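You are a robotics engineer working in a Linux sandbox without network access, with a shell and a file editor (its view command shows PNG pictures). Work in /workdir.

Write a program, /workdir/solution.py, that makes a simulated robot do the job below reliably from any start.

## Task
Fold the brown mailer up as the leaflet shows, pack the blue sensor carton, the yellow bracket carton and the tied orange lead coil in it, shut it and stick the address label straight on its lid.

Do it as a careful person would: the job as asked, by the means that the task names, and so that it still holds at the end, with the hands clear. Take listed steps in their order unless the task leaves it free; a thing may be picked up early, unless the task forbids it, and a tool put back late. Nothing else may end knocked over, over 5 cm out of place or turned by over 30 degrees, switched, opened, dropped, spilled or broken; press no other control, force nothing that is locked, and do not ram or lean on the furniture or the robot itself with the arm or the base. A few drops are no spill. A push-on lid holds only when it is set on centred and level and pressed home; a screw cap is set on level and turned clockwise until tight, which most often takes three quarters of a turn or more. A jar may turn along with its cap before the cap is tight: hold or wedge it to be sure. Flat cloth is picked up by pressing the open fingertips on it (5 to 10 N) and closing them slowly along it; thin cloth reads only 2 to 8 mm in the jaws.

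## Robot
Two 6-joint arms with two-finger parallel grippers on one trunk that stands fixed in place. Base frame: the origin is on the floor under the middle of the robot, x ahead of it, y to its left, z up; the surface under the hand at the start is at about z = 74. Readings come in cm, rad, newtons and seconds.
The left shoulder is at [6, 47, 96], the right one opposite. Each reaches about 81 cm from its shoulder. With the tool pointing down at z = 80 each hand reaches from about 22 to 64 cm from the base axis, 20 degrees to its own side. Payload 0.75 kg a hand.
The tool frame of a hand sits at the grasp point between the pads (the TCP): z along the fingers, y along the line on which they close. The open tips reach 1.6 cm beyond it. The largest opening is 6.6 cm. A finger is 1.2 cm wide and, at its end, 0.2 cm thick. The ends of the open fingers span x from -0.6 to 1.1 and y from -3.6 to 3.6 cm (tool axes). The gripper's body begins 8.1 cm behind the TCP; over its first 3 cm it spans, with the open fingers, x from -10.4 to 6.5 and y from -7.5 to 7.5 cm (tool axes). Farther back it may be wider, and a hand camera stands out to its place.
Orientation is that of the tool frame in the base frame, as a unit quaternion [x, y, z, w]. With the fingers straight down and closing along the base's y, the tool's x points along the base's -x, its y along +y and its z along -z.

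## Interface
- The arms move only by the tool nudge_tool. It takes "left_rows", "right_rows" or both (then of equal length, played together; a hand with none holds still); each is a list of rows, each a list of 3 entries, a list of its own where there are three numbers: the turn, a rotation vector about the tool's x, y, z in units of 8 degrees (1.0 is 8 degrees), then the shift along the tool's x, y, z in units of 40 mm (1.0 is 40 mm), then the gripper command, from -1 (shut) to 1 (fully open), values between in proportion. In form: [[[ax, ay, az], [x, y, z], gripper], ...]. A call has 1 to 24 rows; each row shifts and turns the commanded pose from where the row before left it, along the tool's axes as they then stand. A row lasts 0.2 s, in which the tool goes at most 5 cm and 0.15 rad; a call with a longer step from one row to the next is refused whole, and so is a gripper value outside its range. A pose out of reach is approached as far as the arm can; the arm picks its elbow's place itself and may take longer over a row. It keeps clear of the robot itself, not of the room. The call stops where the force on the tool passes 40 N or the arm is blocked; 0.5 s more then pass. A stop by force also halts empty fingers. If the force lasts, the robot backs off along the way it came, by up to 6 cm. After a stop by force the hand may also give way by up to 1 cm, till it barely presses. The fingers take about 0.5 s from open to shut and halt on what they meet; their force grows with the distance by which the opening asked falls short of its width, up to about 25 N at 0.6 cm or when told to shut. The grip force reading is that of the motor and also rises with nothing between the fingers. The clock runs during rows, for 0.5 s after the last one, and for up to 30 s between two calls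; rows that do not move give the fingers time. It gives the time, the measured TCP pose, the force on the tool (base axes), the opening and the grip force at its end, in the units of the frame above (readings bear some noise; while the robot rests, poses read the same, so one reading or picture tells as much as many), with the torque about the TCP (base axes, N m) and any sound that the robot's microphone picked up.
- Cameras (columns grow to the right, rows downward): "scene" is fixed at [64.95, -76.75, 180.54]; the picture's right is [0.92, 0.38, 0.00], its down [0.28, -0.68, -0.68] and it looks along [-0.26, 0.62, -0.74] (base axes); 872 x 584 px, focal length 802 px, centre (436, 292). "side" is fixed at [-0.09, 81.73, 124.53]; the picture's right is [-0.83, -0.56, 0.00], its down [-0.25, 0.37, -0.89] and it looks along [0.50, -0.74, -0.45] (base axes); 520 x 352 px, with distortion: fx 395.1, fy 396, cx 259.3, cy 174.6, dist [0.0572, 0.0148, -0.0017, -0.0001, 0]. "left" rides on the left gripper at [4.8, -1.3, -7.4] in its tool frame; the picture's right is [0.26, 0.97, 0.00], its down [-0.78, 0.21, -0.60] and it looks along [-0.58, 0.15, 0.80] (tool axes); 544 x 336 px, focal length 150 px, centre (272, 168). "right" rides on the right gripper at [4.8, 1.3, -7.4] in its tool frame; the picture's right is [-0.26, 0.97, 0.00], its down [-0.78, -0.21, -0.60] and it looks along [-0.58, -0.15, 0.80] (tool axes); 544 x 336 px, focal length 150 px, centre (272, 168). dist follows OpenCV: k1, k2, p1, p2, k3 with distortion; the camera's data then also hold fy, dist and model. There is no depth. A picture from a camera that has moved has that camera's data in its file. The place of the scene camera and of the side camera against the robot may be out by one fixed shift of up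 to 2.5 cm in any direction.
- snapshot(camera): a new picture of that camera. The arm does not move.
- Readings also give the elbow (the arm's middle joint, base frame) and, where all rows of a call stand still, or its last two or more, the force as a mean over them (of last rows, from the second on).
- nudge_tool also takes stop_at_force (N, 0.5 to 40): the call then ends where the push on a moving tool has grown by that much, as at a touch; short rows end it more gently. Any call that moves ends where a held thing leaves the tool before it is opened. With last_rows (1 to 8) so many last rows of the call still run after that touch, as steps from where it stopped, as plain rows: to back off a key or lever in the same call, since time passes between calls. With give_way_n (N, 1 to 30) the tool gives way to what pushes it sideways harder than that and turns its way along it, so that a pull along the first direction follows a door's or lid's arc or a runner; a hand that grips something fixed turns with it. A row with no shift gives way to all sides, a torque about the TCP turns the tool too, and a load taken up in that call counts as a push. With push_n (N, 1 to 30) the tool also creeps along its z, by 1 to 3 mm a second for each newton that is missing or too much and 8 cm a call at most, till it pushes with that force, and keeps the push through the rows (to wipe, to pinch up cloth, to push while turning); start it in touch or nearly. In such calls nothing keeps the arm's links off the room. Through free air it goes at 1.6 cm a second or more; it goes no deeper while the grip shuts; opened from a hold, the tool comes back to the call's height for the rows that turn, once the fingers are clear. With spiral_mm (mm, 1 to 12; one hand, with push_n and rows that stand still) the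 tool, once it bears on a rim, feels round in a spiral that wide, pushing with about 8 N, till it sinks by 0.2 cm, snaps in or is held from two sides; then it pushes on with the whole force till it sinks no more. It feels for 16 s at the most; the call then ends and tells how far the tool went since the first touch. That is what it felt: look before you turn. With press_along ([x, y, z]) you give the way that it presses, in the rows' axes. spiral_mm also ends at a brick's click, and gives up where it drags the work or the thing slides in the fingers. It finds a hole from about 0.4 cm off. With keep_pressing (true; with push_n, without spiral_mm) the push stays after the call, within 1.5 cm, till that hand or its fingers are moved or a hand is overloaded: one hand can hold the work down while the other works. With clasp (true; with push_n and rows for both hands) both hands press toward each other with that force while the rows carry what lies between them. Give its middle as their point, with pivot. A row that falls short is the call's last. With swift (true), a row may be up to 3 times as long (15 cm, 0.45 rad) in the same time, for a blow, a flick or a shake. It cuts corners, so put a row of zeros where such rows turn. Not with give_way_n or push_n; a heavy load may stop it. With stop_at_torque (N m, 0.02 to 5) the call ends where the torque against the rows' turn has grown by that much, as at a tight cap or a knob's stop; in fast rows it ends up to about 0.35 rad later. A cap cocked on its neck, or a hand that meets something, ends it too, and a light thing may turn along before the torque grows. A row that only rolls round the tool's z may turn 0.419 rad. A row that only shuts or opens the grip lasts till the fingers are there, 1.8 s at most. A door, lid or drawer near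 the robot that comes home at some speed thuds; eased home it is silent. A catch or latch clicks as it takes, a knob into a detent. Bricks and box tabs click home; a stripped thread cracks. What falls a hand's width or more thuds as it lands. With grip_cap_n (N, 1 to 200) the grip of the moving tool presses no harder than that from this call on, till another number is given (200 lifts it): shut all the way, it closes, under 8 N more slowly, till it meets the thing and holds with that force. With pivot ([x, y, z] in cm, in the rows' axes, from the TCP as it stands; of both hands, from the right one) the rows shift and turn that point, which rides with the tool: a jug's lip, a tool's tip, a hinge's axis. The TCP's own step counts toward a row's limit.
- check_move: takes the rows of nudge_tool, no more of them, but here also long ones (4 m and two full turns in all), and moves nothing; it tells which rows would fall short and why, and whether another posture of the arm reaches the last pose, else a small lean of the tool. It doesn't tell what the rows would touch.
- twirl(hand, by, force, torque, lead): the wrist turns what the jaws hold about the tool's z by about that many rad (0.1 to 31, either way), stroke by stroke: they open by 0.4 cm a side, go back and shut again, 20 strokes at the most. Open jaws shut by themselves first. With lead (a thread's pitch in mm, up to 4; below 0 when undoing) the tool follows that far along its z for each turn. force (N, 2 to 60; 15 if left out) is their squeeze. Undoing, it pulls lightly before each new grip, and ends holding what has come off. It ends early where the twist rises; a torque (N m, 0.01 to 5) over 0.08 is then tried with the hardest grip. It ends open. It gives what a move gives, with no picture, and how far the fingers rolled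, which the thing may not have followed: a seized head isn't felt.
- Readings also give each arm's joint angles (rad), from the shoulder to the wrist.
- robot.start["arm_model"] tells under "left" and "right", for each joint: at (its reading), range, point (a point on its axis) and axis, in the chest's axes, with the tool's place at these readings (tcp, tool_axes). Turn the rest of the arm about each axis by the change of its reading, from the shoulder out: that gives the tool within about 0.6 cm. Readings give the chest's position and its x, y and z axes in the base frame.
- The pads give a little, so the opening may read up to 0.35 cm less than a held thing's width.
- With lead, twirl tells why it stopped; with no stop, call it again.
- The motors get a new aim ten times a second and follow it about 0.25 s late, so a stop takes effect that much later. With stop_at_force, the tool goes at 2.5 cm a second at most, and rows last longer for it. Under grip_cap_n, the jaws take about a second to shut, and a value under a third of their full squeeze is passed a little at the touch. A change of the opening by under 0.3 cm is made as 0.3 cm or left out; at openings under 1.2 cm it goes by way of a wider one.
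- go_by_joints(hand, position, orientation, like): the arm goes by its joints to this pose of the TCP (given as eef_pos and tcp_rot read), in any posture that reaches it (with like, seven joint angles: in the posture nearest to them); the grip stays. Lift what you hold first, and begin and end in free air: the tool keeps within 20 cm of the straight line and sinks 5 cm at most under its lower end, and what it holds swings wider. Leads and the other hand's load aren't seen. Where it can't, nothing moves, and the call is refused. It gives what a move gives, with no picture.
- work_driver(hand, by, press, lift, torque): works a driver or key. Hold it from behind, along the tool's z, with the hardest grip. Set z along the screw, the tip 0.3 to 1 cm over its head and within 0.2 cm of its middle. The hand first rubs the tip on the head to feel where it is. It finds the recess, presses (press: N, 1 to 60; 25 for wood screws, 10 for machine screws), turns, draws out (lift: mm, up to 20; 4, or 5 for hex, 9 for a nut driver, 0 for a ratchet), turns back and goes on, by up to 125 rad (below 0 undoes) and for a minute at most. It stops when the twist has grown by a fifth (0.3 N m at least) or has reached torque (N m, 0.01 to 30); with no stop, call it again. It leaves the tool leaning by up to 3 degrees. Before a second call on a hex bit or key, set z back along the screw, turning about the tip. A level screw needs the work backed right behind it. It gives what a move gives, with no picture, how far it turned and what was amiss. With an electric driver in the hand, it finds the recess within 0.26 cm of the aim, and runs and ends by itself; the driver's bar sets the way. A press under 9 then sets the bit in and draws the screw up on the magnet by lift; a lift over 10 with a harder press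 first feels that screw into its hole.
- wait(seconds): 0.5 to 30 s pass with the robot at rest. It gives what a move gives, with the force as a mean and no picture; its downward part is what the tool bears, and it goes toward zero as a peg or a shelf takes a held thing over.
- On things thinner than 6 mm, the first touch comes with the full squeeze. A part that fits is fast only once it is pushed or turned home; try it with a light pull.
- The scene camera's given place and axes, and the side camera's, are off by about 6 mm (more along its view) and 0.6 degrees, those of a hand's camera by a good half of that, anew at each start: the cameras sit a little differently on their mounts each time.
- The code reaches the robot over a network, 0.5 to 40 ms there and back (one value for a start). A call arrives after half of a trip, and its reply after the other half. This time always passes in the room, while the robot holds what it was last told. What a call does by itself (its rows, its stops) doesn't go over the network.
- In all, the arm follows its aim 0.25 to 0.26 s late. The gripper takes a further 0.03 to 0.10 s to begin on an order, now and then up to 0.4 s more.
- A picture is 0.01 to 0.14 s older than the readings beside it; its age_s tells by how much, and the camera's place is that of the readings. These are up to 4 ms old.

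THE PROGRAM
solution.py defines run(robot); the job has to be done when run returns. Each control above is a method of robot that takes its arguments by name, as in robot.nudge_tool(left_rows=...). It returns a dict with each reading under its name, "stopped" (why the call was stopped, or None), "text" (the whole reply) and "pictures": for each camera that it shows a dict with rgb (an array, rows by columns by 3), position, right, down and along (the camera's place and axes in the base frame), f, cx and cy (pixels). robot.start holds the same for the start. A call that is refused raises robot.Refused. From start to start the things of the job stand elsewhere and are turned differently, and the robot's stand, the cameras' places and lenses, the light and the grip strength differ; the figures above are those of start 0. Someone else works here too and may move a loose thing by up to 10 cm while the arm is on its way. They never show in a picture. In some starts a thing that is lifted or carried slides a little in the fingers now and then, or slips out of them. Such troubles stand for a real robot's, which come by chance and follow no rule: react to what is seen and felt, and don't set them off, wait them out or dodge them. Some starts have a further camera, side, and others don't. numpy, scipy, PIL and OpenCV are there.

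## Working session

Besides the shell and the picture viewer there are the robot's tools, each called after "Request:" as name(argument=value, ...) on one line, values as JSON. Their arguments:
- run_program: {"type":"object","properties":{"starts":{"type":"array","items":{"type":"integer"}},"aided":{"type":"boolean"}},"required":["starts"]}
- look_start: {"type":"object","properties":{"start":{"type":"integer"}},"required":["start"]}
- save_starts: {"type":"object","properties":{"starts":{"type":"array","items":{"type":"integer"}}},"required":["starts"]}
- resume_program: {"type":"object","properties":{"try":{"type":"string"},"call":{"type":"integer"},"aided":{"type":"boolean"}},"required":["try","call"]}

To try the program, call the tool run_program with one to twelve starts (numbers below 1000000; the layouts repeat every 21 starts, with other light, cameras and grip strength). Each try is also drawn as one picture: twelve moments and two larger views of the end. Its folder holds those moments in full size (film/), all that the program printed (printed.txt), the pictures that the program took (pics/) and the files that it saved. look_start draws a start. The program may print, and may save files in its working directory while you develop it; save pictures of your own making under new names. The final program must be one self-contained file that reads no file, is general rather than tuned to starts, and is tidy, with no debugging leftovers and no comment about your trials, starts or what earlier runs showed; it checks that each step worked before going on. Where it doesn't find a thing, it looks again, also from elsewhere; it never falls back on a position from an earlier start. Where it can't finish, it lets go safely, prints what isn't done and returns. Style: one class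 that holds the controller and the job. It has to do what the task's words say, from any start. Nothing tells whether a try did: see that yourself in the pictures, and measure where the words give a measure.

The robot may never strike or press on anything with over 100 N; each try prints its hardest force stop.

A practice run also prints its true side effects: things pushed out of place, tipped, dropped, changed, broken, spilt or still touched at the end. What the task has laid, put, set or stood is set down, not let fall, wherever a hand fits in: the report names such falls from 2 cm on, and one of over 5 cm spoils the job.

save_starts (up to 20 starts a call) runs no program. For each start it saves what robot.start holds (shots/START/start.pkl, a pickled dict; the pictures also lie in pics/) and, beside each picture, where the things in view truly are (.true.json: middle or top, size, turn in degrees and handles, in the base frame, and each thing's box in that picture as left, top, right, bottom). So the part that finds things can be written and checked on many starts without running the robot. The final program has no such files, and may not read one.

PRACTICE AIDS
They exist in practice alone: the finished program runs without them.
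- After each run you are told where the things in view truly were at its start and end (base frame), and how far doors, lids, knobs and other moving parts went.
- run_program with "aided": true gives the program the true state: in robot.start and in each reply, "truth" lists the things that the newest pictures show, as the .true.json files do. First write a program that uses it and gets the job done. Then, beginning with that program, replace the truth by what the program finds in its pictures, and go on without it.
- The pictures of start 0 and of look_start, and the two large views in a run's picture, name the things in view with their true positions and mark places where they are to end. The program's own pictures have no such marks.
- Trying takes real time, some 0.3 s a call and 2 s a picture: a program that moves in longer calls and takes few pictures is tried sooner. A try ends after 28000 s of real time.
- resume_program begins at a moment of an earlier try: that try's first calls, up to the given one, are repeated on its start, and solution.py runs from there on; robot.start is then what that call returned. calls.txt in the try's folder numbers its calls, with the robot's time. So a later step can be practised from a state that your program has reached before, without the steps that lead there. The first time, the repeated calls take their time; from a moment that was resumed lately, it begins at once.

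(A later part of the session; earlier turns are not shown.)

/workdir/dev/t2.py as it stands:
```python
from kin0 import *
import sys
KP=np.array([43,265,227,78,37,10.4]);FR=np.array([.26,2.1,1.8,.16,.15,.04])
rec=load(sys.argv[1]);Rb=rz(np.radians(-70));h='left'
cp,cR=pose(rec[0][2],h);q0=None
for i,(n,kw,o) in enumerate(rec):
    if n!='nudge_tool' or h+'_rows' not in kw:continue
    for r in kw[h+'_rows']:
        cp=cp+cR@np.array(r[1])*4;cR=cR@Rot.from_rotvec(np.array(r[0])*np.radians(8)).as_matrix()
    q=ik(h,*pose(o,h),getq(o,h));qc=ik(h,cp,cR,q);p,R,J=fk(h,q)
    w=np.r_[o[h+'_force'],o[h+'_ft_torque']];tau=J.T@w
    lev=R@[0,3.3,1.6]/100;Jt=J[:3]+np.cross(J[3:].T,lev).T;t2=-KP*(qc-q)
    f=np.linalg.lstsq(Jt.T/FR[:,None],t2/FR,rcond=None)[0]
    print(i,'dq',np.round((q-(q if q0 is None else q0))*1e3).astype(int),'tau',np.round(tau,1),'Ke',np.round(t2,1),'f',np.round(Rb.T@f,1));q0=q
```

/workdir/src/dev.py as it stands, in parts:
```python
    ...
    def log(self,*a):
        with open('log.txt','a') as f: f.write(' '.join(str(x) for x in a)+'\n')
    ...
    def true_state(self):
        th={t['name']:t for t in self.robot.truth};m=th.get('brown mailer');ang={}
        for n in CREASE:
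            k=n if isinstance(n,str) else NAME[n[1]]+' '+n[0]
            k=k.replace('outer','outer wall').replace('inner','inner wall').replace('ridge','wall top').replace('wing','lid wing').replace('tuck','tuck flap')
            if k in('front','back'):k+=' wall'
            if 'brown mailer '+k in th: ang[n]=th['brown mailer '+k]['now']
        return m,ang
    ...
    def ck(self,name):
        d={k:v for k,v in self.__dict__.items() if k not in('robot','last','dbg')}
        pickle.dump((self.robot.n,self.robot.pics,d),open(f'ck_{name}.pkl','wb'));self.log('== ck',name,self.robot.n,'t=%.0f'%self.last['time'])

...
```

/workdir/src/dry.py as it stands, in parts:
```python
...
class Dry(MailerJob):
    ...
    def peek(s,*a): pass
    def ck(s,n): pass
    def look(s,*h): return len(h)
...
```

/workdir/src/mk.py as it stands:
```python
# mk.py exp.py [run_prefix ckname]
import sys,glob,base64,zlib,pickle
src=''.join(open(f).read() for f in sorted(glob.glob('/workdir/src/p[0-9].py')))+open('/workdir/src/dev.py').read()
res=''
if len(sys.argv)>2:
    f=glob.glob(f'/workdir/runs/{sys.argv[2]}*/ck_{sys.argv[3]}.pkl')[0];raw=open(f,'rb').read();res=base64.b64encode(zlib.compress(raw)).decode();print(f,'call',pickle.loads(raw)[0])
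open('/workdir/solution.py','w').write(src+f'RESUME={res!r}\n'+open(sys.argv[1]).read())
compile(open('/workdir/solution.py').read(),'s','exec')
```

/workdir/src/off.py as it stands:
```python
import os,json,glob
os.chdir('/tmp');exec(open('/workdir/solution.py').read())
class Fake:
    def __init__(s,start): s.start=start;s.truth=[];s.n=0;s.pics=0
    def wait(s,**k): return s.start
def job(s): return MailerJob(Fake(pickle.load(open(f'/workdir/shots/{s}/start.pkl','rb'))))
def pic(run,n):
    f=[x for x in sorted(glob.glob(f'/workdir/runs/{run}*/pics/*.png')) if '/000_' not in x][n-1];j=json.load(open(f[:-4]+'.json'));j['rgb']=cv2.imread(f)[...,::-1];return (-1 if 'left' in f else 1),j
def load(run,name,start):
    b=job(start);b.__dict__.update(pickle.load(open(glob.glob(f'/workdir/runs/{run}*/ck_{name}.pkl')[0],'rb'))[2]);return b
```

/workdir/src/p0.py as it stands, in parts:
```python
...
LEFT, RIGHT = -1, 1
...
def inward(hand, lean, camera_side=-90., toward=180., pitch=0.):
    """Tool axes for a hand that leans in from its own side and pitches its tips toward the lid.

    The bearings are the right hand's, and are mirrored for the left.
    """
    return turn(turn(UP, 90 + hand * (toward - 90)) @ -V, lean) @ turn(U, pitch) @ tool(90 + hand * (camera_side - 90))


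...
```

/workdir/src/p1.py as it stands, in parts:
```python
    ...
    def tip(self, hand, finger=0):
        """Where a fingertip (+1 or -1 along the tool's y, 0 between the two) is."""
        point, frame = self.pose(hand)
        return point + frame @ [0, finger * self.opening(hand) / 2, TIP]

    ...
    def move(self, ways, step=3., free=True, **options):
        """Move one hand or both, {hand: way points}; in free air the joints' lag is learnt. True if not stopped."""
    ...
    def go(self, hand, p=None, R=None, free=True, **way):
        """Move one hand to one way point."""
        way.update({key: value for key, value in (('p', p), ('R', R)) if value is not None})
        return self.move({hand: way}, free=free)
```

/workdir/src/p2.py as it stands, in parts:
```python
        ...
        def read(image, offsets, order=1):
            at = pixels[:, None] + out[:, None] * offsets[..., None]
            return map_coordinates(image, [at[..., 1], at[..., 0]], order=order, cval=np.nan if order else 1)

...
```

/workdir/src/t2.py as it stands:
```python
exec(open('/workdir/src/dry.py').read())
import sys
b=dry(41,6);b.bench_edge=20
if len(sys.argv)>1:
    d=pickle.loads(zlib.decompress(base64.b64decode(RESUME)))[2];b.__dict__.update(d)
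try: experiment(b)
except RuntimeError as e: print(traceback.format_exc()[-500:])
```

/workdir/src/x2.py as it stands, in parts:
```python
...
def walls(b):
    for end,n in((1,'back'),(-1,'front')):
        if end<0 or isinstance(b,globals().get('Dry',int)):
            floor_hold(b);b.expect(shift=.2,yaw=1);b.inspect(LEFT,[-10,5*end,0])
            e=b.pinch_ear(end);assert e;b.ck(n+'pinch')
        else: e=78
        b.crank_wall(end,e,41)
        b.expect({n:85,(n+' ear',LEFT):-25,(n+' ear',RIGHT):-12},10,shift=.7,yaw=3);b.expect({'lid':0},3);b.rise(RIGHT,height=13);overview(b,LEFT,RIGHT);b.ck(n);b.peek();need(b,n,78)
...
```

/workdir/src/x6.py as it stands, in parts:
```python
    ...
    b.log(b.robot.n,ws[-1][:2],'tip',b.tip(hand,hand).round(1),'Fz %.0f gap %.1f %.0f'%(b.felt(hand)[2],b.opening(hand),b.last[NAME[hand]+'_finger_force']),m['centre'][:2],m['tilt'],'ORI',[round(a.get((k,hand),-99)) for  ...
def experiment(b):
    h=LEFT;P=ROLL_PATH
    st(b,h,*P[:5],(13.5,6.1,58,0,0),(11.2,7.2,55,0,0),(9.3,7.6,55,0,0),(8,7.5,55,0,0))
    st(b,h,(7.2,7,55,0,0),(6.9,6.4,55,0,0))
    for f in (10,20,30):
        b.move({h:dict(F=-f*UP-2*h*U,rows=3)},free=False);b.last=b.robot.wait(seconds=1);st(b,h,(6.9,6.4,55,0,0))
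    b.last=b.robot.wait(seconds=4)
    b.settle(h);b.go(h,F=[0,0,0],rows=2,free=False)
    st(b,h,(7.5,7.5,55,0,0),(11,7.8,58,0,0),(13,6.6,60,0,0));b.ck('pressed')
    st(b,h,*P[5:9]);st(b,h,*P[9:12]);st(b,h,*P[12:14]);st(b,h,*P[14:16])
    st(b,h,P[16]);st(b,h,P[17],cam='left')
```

```bash
cd /workdir/src; python3 - <<'EOF'
s=open('x6.py').read()
s=s[:s.index('def experiment')]+'''def walls(b,tag):
    b.robot.snapshot(camera='right');a=b.true_state()[1];b.robot.snapshot(camera='scene');m,a2=b.true_state();a.update(a2)
    b.log(tag,b.robot.n,'t=%.0f'%b.last['time'],b.tip(LEFT).round(1),m['centre'][:2],m['yaw'],[a.get(k) for k in('front','back','lid')])
def experiment(b):
    h=LEFT
    walls(b,'start')
    R=inward(h,52,-105,180)
    b.move({h:[dict(p=[-16,9.5,6],R=R,gap=0),dict(p=[-8,8.7,3.5])]},step=2);walls(b,'behind')
    b.go(h,[-8,5.9,3.5],free=False,step=.7);walls(b,'pushed')
    b.go(h,[-8,8.5,3.5],free=False,step=.7);walls(b,'released')
    b.go(h,[-8,5.7,3.5],free=False,step=.7);b.last=b.robot.wait(seconds=15);walls(b,'held')
    b.go(h,[-8,8.5,3.5],free=False,step=.7);walls(b,'released')
    b.move({h:[dict(p=[-16,9.5,6]),dict(p=[-16,-9,6]),dict(p=[-7,-8.5,4])]},step=2);walls(b,'before')
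    b.go(h,[-7,-6,4],free=False,step=.7);walls(b,'pushed')
    b.go(h,[-7,-8.5,4],free=False,step=.7);walls(b,'released')
    b.last=b.robot.wait(seconds=10);walls(b,'later');b.ck('nudged')
'''
open('x7.py','w').write(s)
EOF
python3 mk.py x7.py 038 ears
```

```text
/workdir/runs/038_start20/ck_ears.pkl call 148
```

Request:
resume_program(try="038_start20", call=148, aided=true)

```text
start 20: the program ran to its end; ended at 338 s after 30 calls; force stops 0; side effects: none; picture: runs/046_start20/film.png
truly, at the start (base frame, cm): brown mailer middle [31.3, 0.2, 74.1], turned -87.0 degrees; blue sensor carton middle [35.0, 38.4, 74.9], turned -115.0 degrees; brown mailer inside top [31.7, 0.3, 74.3], turned -87.0 degrees; yellow bracket carton middle [44.7, 23.5, 74.9], turned 130.0 degrees; tied orange lead coil middle [64.7, 34.0, 74.8], turned -112.0 degrees; address label middle [27.2, -33.1, 81.5], turned -118.0 degrees; brown mailer back wall middle [39.8, 0.7, 74.1], turned to -0.0 degrees (shut 90.0, open 0.0); brown mailer right back ear middle [40.3, -10.8, 74.1], turned to 0.0 degrees (shut 90.0, open 0.0); brown mailer right outer wall middle [32.0, -12.0, 74.1], turned to -0.0 degrees (shut 90.0, open 0.0); brown mailer right wall top middle [32.2, -15.2, 74.1], turned to 0.0 degrees (shut 90.0, open 0.0); brown mailer front wall middle [22.8, -0.2, 74.1], turned to 0.0 degrees (shut 90.0, open 0.0); brown mailer right front ear middle [23.5, -11.7, 74.1], turned to -0.0 degrees (shut 90.0, open 0.0); brown mailer lid middle [48.2, 1.2, 74.1], turned to -0.0 degrees (shut 90.0, open 0.0); brown mailer right inner wall middle [32.3, -18.4, 74.1], turned to 0.0 degrees (shut 90.0, open 0.0); brown mailer right lid wing middle [48.9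, -9.1, 74.1], turned to 0.0 degrees (shut 90.0, open 0.0); brown mailer left back ear middle [39.0, 12.2, 74.1], turned to 0.0 degrees (shut 90.0, open 0.0)
truly, at the end (base frame, cm): brown mailer middle [41.2, 5.0, 74.3], turned -95.0 degrees; blue sensor carton middle [35.0, 38.4, 74.9], turned -115.0 degrees; brown mailer inside top [41.6, 5.0, 74.4], turned -95.0 degrees; yellow bracket carton middle [51.6, 23.0, 74.9], turned 124.0 degrees; tied orange lead coil middle [64.7, 34.0, 74.8], turned -112.0 degrees; address label middle [27.2, -33.1, 81.5], turned -118.0 degrees; brown mailer left front ear middle [38.4, 14.7, 77.2], turned to 79.8 degrees (shut 90.0, open 0.0); brown mailer front wall middle [35.2, 5.5, 77.1], turned to 82.5 degrees (shut 90.0, open 0.0); brown mailer left outer wall middle [42.2, 17.2, 74.2], turned to 0.9 degrees (shut 90.0, open 0.0); brown mailer left wall top middle [42.5, 20.4, 74.2], turned to -0.1 degrees (shut 90.0, open 0.0); brown mailer right lid wing middle [49.2, -5.9, 85.4], turned to 0.0 degrees (shut 90.0, open 0.0); brown mailer left back ear middle [46.0, 13.9, 77.5], turned to 85.1 degrees (shut 90.0, open 0.0); brown mailer left inner wall middle [42.8, 23.6, 74.2], turned to 0.2 degrees (shut 90.0, open 0.0); brown mailer right back ear middle [44.5, -4.4, 77.8], turned to 87.5 degrees (shut 90.0, open 0.0); brown mailer right inner wall middle [39.7, -13.6, 74.2], turned to 1.2 degrees (shut 90.0, open 0.0); brown mailer right front ear middle [36.9, -3.8, 77.5], turned to 85.4 degrees (shut 90.0, open 0.0)
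truly, parts that move: brown mailer back wall turns from 90 (shut) to 0 (open) degrees: -0 at the start, -0 to 73.9 on the way, 73.4 at the end; brown mailer right back ear turns from 90 (shut) to 0 (open) degrees: 0 at the start, 0 to 87.6 on the way, 87.5 at the end; brown mailer right outer wall turns from 90 (shut) to 0 (open) degrees: -0 at the start, -0 to -0 on the way, -0 at the end; brown mailer right wall top turns from 90 (shut) to 0 (open) degrees: 0 at the start, 0 to 1.3 on the way, 1.3 at the end; brown mailer front wall turns from 90 (shut) to 0 (open) degrees: 0 at the start, 0 to 82.5 on the way, 82.5 at the end; brown mailer right front ear turns from 90 (shut) to 0 (open) degrees: -0 at the start, -0 to 85.5 on the way, 85.4 at the end; brown mailer lid turns from 90 (shut) to 0 (open) degrees: -0 at the start, -0 to -0 on the way, 0 at the end; brown mailer right inner wall turns from 90 (shut) to 0 (open) degrees: 0 at the start, 0 to 1.2 on the way, 1.2 at the end
```

```bash
cd /workdir; ./L
```

```text
/workdir/runs/046_start20
start 150 t=297 [-18.8   0.5  13.7] [41.1, 6.6] -92.0 [None, None, None]
behind 153 t=300 [-8.1  8.6  3.3] [40.5, 5.3] -93.0 [None, 73.9, 0.0]
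pushed 156 t=301 [-7.9  5.9  3.5] [40.5, 5.3] -93.0 [None, 73.8, 0.0]
released 159 t=302 [-8.   8.4  3. ] [40.5, 5.3] -93.0 [None, 73.6, 0.0]
held 163 t=319 [-7.8  5.7  3.5] [40.4, 5.2] -93.0 [None, 73.9, 0.0]
released 166 t=321 [-8.1  8.3  3.1] [40.4, 5.2] -93.0 [None, 73.4, 0.0]
before 169 t=325 [-7.  -8.3  3.9] [40.4, 5.2] -93.0 [82.4, None, None]
pushed 172 t=326 [-7.1 -5.9  3.8] [41.2, 5.0] -95.0 [82.5, None, None]
released 175 t=328 [-7.  -8.3  3.9] [41.2, 5.0] -95.0 [82.5, None, None]
later 178 t=338 [-7.  -8.4  3.9] [41.2, 5.0] -95.0 [82.5, None, None]
== ck nudged 178 t=338
end t=338 calls 178
```

```bash
cd /workdir/src; python3 - <<'EOF'
s=open('x7.py').read()
s=s[:s.index('def walls')]+'''def walls(b,tag):
    b.robot.snapshot(camera='left');a=b.true_state()[1];b.robot.snapshot(camera='scene');m,a2=b.true_state();a.update(a2)
    b.log(tag,b.robot.n,'t=%.0f'%b.last['time'],b.tip(LEFT).round(1),m['centre'][:2],m['yaw'],[a.get(k) for k in('front','back','lid')])
def experiment(b):
    h=LEFT
    R=inward(h,52,-105,180)
    b.move({h:[dict(p=[-16,-9,8],R=R,gap=0),dict(p=[-7,-8.5,4])]},step=2);walls(b,'before')
    b.go(h,[-7,-5.9,4],free=False,step=.7);walls(b,'pushed')
    b.go(h,[-7,-8.5,4],free=False,step=.7);walls(b,'released')
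    b.go(h,[-7,-5.7,4],free=False,step=.7);b.last=b.robot.wait(seconds=15);walls(b,'held')
    b.go(h,[-7,-8.5,4],free=False,step=.7);walls(b,'released')
    R=inward(h,55,-105,200)
    b.move({h:[dict(p=[-17,-9,6]),dict(p=[-18,9.5,6],R=R),dict(p=[-13,9,4]),dict(p=[-8,8.7,3.5])]},step=2);walls(b,'behind')
    b.go(h,[-8,5.9,3.5],free=False,step=.7);walls(b,'pushed')
    b.go(h,[-8,8.5,3.5],free=False,step=.7);walls(b,'released')
    b.go(h,[-8,5.7,3.5],free=False,step=.7);b.last=b.robot.wait(seconds=15);walls(b,'held')
    b.go(h,[-8,8.5,3.5],free=False,step=.7);walls(b,'released')
    b.move({h:[dict(p=[-17,9.5,5]),dict(p=[-20,0,8],R=inward(h,40))]},step=2);walls(b,'away');b.ck('nudged')
'''
open('x7.py','w').write(s)
EOF
python3 mk.py x7.py 039 held; sed -i 's/^    def wait(s,\*\*k): return s.start/    def wait(s,**k): return s.start\n    def snapshot(s,**k): return s.start/' off.py; sed -i 's/^    def ck(s,n): pass/    def ck(s,n): pass\n    def true_state(s): return dict(centre=[0,0],yaw=0,tilt=0),{}/' dry.py; python3 t2.py r
```

```text
/workdir/runs/039_start20/ck_held.pkl call 156
experiment:794 {'l finger front': 0.3}
experiment:800 {'l rail wingL': 0.4, 'l cam wingL': -0.2, 'l finger wingL': 0.4}
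experiment:805 {'l finger wingL': 0.5}
```

```bash
cd /workdir/src; wc -l *.py; cat p0.py p1.py
```

```text
   58 dev.py
   51 dry.py
    8 mk.py
   11 off.py
  145 p0.py
  152 p1.py
  231 p2.py
  195 p3.py
    7 reach.py
   11 rec.py
   26 t1.py
    7 t2.py
    8 t3.py
   15 t4.py
   21 t5.py
   20 tips.py
   11 x1.py
   31 x2.py
    6 x3.py
   39 x4.py
   15 x5.py
   16 x6.py
   23 x7.py
 1107 total
"""Fold a die-cut mailer, pack it, shut it and label it, with two arms and their hand cameras.

Lengths are in cm, forces in N, and angles in degrees unless they are joint readings or estimator
states. The job is written in the mailer's frame: origin under the middle of its floor, u to the
right, v toward the lid, z up. A hand, like a side of the mailer, is -1 (left) or +1 (right).
"""
import cv2
import numpy as np
from scipy.ndimage import map_coordinates
from scipy.spatial.transform import Rotation

LEFT, RIGHT = -1, 1
NAME = {LEFT: 'left', RIGHT: 'right'}
U, V, UP = np.eye(3)
BENCH_Z = 74.0

# Arm: shoulders, links, joint ranges (rad) and joint stiffness (N m / rad).
SHOULDER = {LEFT: np.array([6., 47., 96.]), RIGHT: np.array([6., -47., 96.])}
UPPER_ARM, FOREARM, WRIST = np.array([5.955, 0., 30.]), 30., 19.97
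JOINT_LOW = np.array([-3.0, -1.78, .07, -3.0, .15, -3.0])
JOINT_HIGH = np.array([3.0, 1.19, 3.07, 3.0, 2.16, 3.0])
STIFFNESS = np.array([43., 265., 227., 78., 37., 10.4])
OPEN, TIP = 6.6, 1.6

# An open fingertip's corner (tool axes); in the left camera, the two borders that leave it and their normals (px).
FINGER_CORNER = np.array([.85, 3.36, TIP])
FINGER_BORDERS = {-1: [[(-30, 3), (-.1, -1)], [(-.8, 13), (1, .06)]], 1: [[(27, 14), (.46, -.89)], [(-5, 11), (-.91, -.42)]]}

# Die-cut: for each panel its parent, a point on its crease, the crease's axis and its outline.
CARD = .3
PANELS = {
    'floor': (None, None, None, [(-9.32, -5.65), (9.32, -5.65), (9.32, 5.65), (-9.32, 5.65)]),
    'front': ('floor', (0, -5.65), -U, [(-9, -11.36), (-1, -11.36), (-.7, -10.65), (0, -10.35), (.7, -10.65),
                                        (1, -11.36), (9, -11.36), (9, -5.65), (-9, -5.65)]),
    'back': ('floor', (0, 5.65), U, [(-9, 5.65), (9, 5.65), (9, 11.45), (-9, 11.45)]),
    'lid': ('back', (0, 11.45), U, [(-8.2, 11.45), (8.2, 11.45), (8.2, 22.42), (-8.2, 22.42)]),
    'tuck': ('lid', (0, 22.42), U, [(-7.7, 22.42), (7.7, 22.42), (7.7, 26), (7.3, 27.1), (6.1, 27.7),
                                    (-6.1, 27.7), (-7.3, 27.1), (-7.7, 26)]),
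}
SIDE_PANELS = {
    'front ear': ('front', 9, [(9, -11.2), (11.6, -11), (14, -9.6), (14, -6.3), (13.7, -5.9), (9, -5.9)]),
    'back ear': ('back', 9, [(9, 5.9), (13.7, 5.9), (14, 6.3), (14, 9.6), (11.6, 11), (9, 11.2)]),
    'outer': ('floor', 9.32, [(9.32, -5.65), (15.13, -5.65), (15.13, 5.65), (9.32, 5.65)]),
    'ridge': ('outer', 15.13, [(15.13, -5.35), (15.81, -5.35), (15.81, 5.35), (15.13, 5.35)]),
    'inner': ('ridge', 15.81, [(15.81, -5.35), (21.25, -5.05), (21.25, -4), (21.65, -3.8), (21.65, -2.2),
                               (21.25, -2), (21.25, 2), (21.65, 2.2), (21.65, 3.8), (21.25, 4), (21.25, 5.05),
                               (15.81, 5.35)]),
    'wing': ('lid', 8.2, [(8.2, 11.5), (9.6, 12), (10.75, 13), (11.9, 14.5), (13, 16.3), (13, 19.9), (8.2, 21.8)]),
}
PANELS.update({(name, s): ((parent, s) if parent in SIDE_PANELS else parent, (s * crease, 0), -s * V,
                           [(s * u, v) for u, v in outline[::s]])
               for s in NAME for name, (parent, crease, outline) in SIDE_PANELS.items()})

# While a wall is cranked over by an ear: the wall's angles, and the ear's that keep the hand off the bench.
EAR_PATH = {1: ((0, 20, 60, 90, 120, 170), (78, 60, 25, -5, -45, -78)),
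            -1: ((0, 20, 40, 70, 90, 150, 170), (88, 88, 75, 22, 2, -45, -47))}

# Rolling a side wall over: u and z of the inner fingertip, the tool's lean, its opening and its pitch.
ROLL_PATH = ((23, .6, 40, 0, 0), (20, .8, 43, 0, 0), (18.3, 1.9, 52, 0, 0), (17, 2.5, 58, 0, 0), (15.5, 4, 60, 0, 0), (13.5, 6.1, 60, 2, 0),
             (11.2, 7.2, 60, 3, 0), (9.3, 7.5, 60, 3.3, 0), (8.3, 7.4, 65, 3.2, 0), (7.7, 6.7, 60, 3, 0), (7.1, 6, 50, 3, 3), (6.6, 5.4, 35, 3.1, 8),
             (6.2, 4.6, 20, 3.2, 13), (6.2, 3.6, 10, 3.1, 15), (6.8, 2.8, 6, 2.6, 15), (7.6, 2.4, 4, 1.9, 15),
             (8.5, 2.3, 4, .9, 15), (8.9, 2.3, 4, 0, 15))

# Estimator state: per hand 6 joint offsets, 3 of base shift and 6 of camera mount; then a twist of
# the camera that holds for one picture only, the mailer's x, y and yaw, and its crease angles.
HAND_STATE = {LEFT: np.arange(15), RIGHT: np.arange(15, 30)}
WOBBLE, PLACE = np.arange(30, 36), np.arange(36, 39)
CREASE = {name: 38 + i for i, name in enumerate(PANELS) if i}
HAND_SPREAD = [.035] * 6 + [.5] * 3 + [.3] * 3 + [.007] * 3
WOBBLE_SPREAD = [.1] * 3 + [.005] * 3


def unit(v):
    return np.asarray(v, float) / np.linalg.norm(v)


def spin(axis, rad=1.):
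    """The matrix of a turn by the rotation vector axis * rad."""
    return cv2.Rodrigues(np.asarray(axis, float) * rad)[0]


def turn(axis, degrees):
    return spin(axis, np.radians(degrees))


def wrap(rad):
    return (rad + np.pi) % (2 * np.pi) - np.pi


def tool(camera_side, lean=0., toward=0.):
    """Tool axes: fingers down with the camera at that bearing, then the tips leant toward a bearing."""
    return turn(turn(UP, toward) @ -V, lean) @ turn(UP, camera_side) @ np.diag([1., -1., -1.])


def inward(hand, lean, camera_side=-90., toward=180., pitch=0.):
    """Tool axes for a hand that leans in from its own side and pitches its tips toward the lid.

    The bearings are the right hand's, and are mirrored for the left.
    """
    return turn(turn(UP, 90 + hand * (toward - 90)) @ -V, lean) @ turn(U, pitch) @ tool(90 + hand * (camera_side - 90))


def forward(hand, q):
    """TCP, tool axes, and each joint's axis and a point on it."""
    point, frame, axes, points = SHOULDER[hand], np.eye(3), [], []
    links = (0 * UP, UPPER_ARM, FOREARM * UP, 0 * UP, 0 * UP, WRIST * UP)
    for angle, axis, link in zip(q, (UP, V, V, UP, V, UP), links):
        axes.append(frame @ axis)
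        points.append(point)
        frame = frame @ spin(axis, angle)
        point = point + frame @ link
    return point, frame, np.array(axes), np.array(points)


def inverse(hand, point, frame):
    """Joint angles for a TCP pose, elbow up; beyond reach, those of the stretched arm."""
    wrist = point - WRIST * frame[:, 2] - SHOULDER[hand]
    out, far, upper = np.hypot(*wrist[:2]), np.linalg.norm(wrist), np.linalg.norm(UPPER_ARM)
    waist = np.arctan2(wrist[1], wrist[0])
    first = np.arctan2(out, wrist[2]) - np.arccos(min((upper ** 2 + far ** 2 - FOREARM ** 2) / (2 * upper * far), 1))
    second = np.arctan2(out - upper * np.sin(first), wrist[2] - upper * np.cos(first)) % (2 * np.pi)
    shoulder = first - np.arctan2(UPPER_ARM[0], UPPER_ARM[2])
    rest = (spin(UP, waist) @ spin(V, second)).T @ frame
    return np.array([waist, shoulder, second - shoulder, np.arctan2(rest[1, 2], rest[0, 2]),
                     np.arccos(np.clip(rest[2, 2], -1, 1)), np.arctan2(rest[2, 1], -rest[2, 0])])


class MailerJob:
    """The arms' controller, the estimator of the mailer's state, and the job itself."""

    def __init__(self, robot):
        self.robot, self.last = robot, robot.start
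        self.state = np.zeros(39 + len(CREASE))
        self.cover = np.diag(np.square(HAND_SPREAD * 2 + WOBBLE_SPREAD + [0.] * (3 + len(CREASE))) + 1e-6)
        self.command, self.aim, self.gap, self.force, self.heading, self.lag, self.mount = ({} for _ in range(7))
        for hand in NAME:
            point, frame = self.command[hand] = self.reading(hand)
            place, axes = self.stated_camera(self.last['pictures'][NAME[hand]])
            self.mount[hand] = frame.T @ (place - point), frame.T @ axes
            self.aim[hand], self.force[hand] = self.joints(hand), np.zeros(3)
            self.gap[hand] = min(self.opening(hand), OPEN)
            self.heading[hand], self.lag[hand] = np.zeros(6), np.zeros((2, 6))
        self.cast = {}
        self.tips = []  #D
        self.bench_edge = 33.

    # ------------------------------------------------------------------ arms

    def reading(self, hand):
        return (np.array(self.last[NAME[hand] + '_eef_pos'], float),
                Rotation.from_quat(self.last[NAME[hand] + '_tcp_rot']).as_matrix())

    def joints(self, hand):
        return inverse(hand, *self.reading(hand))

    def opening(self, hand):
        return self.last[NAME[hand] + '_finger_gap']

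    def mailer_frame(self, state=None):
        x, y, yaw = (self.state if state is None else state)[PLACE]
        return np.array([x, y, BENCH_Z]), spin(UP, yaw)

    def local(self, point):
        origin, axes = self.mailer_frame()
        return (np.asarray(point, float) - origin) @ axes

    def world(self, point):
        origin, axes = self.mailer_frame()
        return origin + np.asarray(point, float) @ axes.T

    def pose(self, hand, q=None):
        """The calibrated TCP pose in the mailer's frame, as read or at the joint readings q."""
        error = self.state[HAND_STATE[hand]]
        point, frame = forward(hand, (self.joints(hand) if q is None else q) + error[:6])[:2]
        return self.local(point + error[6:9]), self.mailer_frame()[1].T @ frame

    def solve(self, hand, point, frame):
        """The joint readings for a TCP pose in the mailer's frame, or None where it is out of reach."""
        error = self.state[HAND_STATE[hand]]
        q = inverse(hand, self.world(point) - error[6:9], self.mailer_frame()[1] @ frame)
        reached = q[2] > .25 and (q - error[:6] > JOINT_LOW).all() and (q - error[:6] < JOINT_HIGH).all()
        return q - error[:6] if reached else None

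    def tip(self, hand, finger=0):
        """Where a fingertip (+1 or -1 along the tool's y, 0 between the two) is."""
        point, frame = self.pose(hand)
        return point + frame @ [0, finger * self.opening(hand) / 2, TIP]

    def felt(self, hand):
        return np.array(self.last[NAME[hand] + '_force']) @ self.mailer_frame()[1]

    def settle(self, hand):
        """Plan on from where the hand is, not from where it was sent."""
        self.aim[hand] = self.joints(hand)

    def swing_and_roll(self, hand, point, frame):
        """The tool's lean as a rotation vector, and its roll, unwrapped about the wrist's middle."""
        axis = np.cross(frame[:, 2], UP)
        swing = axis / (np.linalg.norm(axis) + 1e-9) * np.arccos(np.clip(-frame[2, 2], -1, 1))
        side = spin(swing).T @ frame[:, 0]
        home = self.local(SHOULDER[hand]) - (point - WRIST * frame[:, 2])
        middle = np.arctan2(home[1], home[0])
        return np.r_[swing, middle + wrap(np.arctan2(side[1], side[0]) - middle)]

    def trace(self, hand, ways, step):
        """Cut way points into rows of (joint readings, opening, force).

        A way point may give: p, the place of a fingertip; finger, which one; R, the tool's axes; gap;
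        F, the force to bear on the work; step, the longest step; rows, the least number of rows.
        """
        rows = [(self.aim[hand], self.gap[hand], self.force[hand])]
        for way in ways:
            q, gap, force = rows[-1]
            point, frame = self.pose(hand, q)
            lever = np.array([0, way.get('finger', 0) / 2, 0])
            start = point + frame @ (lever * gap + TIP * UP)
            end, end_frame = np.array(way.get('p', start), float), way.get('R', frame)
            end_gap, end_force = way.get('gap', gap), np.array(way.get('F', force), float)
            attitude = self.swing_and_roll(hand, start, frame)
            change = self.swing_and_roll(hand, end, end_frame) - attitude
            if np.trace(frame.T @ end_frame) > 2.7:
                change[3] = wrap(change[3])
            count = int(np.ceil(max(way.get('rows', 1), np.linalg.norm(end - start) / way.get('step', step),
                                    np.linalg.norm(change) / .125, abs(end_gap - gap) / 1.7)))
            for t in np.arange(1, count + 1) / count:
                *swing, roll = attitude + t * change
                frame, width = spin(swing) @ tool(np.degrees(roll)), gap + t * (end_gap - gap)
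                q = self.solve(hand, start + t * (end - start) - frame @ (lever * width + TIP * UP), frame)
                if q is None or np.abs(q - rows[-1][0]).max() > 1:
                    self.log('unreachable', hand, way, t, rows[-1][0])  #D
                    raise RuntimeError(f'the {NAME[hand]} hand cannot reach where it has to')
                rows.append((q, width, force + t * (end_force - force)))
        return rows[1:]

    @staticmethod
    def friction(hand, q, torque):
        """How far (rad) each joint trails its command; it grows with the load on the joint."""
        reach = forward(hand, q)[1][:2, 2] @ [np.cos(q[0]), np.sin(q[0])]
        elbow = 3.45 * np.sin(q[1] + q[2]) + .72 * reach
        shoulder = elbow + 5.7 * np.sin(q[1]) + 1.14 * np.cos(q[1])
        return np.array([5.5, .2 + 2 * abs(shoulder - torque[1]), 6 + .8 * abs(elbow - torque[2]), 2, 2.2, 5]) / 1000

    def compensate(self, hand, rows):
        """The poses to command so that the soft joints follow the rows and bear their forces."""
        mark, run, poses = self.joints(hand), np.zeros(6), [(*self.command[hand], 0)]
        for q, gap, force in rows:
            moved = np.abs(q - mark) > .001
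            heading = np.where(moved, np.sign(q - mark), self.heading[hand])
            run = run * (heading == self.heading[hand]) + np.abs(q - mark) * moved
            mark, self.heading[hand] = np.where(moved, q, mark), heading
            point, _, axes, points = forward(hand, q)
            torque = np.cross(axes, point - points) @ self.mailer_frame()[1] @ force / 100
            learnt = (self.lag[hand][0] * (1 + heading) + self.lag[hand][1] * (1 - heading)) / 2
            lead = learnt + heading * self.friction(hand, q, torque) + torque / STIFFNESS
            poses.append((*forward(hand, q + lead)[:2], gap))
        return poses, run

    def move(self, ways, step=3., free=True, **options):
        """Move one hand or both, {hand: way points}; in free air the joints' lag is learnt. True if not stopped."""
        traces = {hand: self.trace(hand, way if isinstance(way, list) else [way], step) for hand, way in ways.items()}
        count = max(map(len, traces.values()))
        poses, runs, rows, sent = {}, {}, {hand: [] for hand in ways}, {hand: [] for hand in ways}
        for hand, trace in traces.items():
            poses[hand], runs[hand] = self.compensate(hand, [trace[((i + 1) * len(trace) - 1) // count] for i in range(count)])
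            self.aim[hand], self.gap[hand], self.force[hand] = trace[-1]
        for i in range(count):
            steps = {hand: (p[i + 1][0] - p[i][0], Rotation.from_matrix(p[i][1].T @ p[i + 1][1]).as_rotvec())
                     for hand, p in poses.items()}
            parts = 1 + int(max(max(np.linalg.norm(a) / 4.8, np.linalg.norm(b) / .145) for a, b in steps.values()))
            for hand, (shift, twist) in steps.items():
                point, frame, _ = poses[hand][i]
                grip = float(np.clip(2 * poses[hand][i + 1][2] / OPEN - 1, -1, 1))
                for _ in range(parts):
                    rows[hand].append([(np.degrees(twist) / 8 / parts).tolist(), (shift @ frame / 4 / parts).tolist(), grip])
                    point, frame = point + shift / parts, frame @ spin(twist / parts)
                    sent[hand].append((point, frame))
        for i in range(0, len(rows[hand]), 24):
            self.last = self.robot.nudge_tool(**{NAME[h] + '_rows': r[i:i + 24] for h, r in rows.items()}, **options)
            self.heard()  #D
            if self.last['stopped'] or any('reach' in key for key in self.last):
                self.log('!!!', self.last['stopped'], [(k, v) for k, v in self.last.items() if 'reach' in k])  #D
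                for hand in ways:
                    self.command[hand], self.force[hand] = self.reading(hand), np.zeros(3)
                    self.settle(hand)
                return False
            self.command.update({hand: sent[hand][i:i + 24][-1] for hand in ways})
        for hand in ways:
            gentle = np.linalg.norm(poses[hand][-1][0] - poses[hand][-2][0]) < 1.4
            if free and gentle and not self.force[hand].any():
                miss = np.clip(self.aim[hand] - self.joints(hand), -.01, .01) * (runs[hand] > .01)
                self.lag[hand] += miss * (.45 + .15 * np.outer([1, -1], self.heading[hand]))
        return True

    def go(self, hand, p=None, R=None, free=True, **way):
        """Move one hand to one way point."""
        way.update({key: value for key, value in (('p', p), ('R', R)) if value is not None})
        return self.move({hand: way}, free=free)
```

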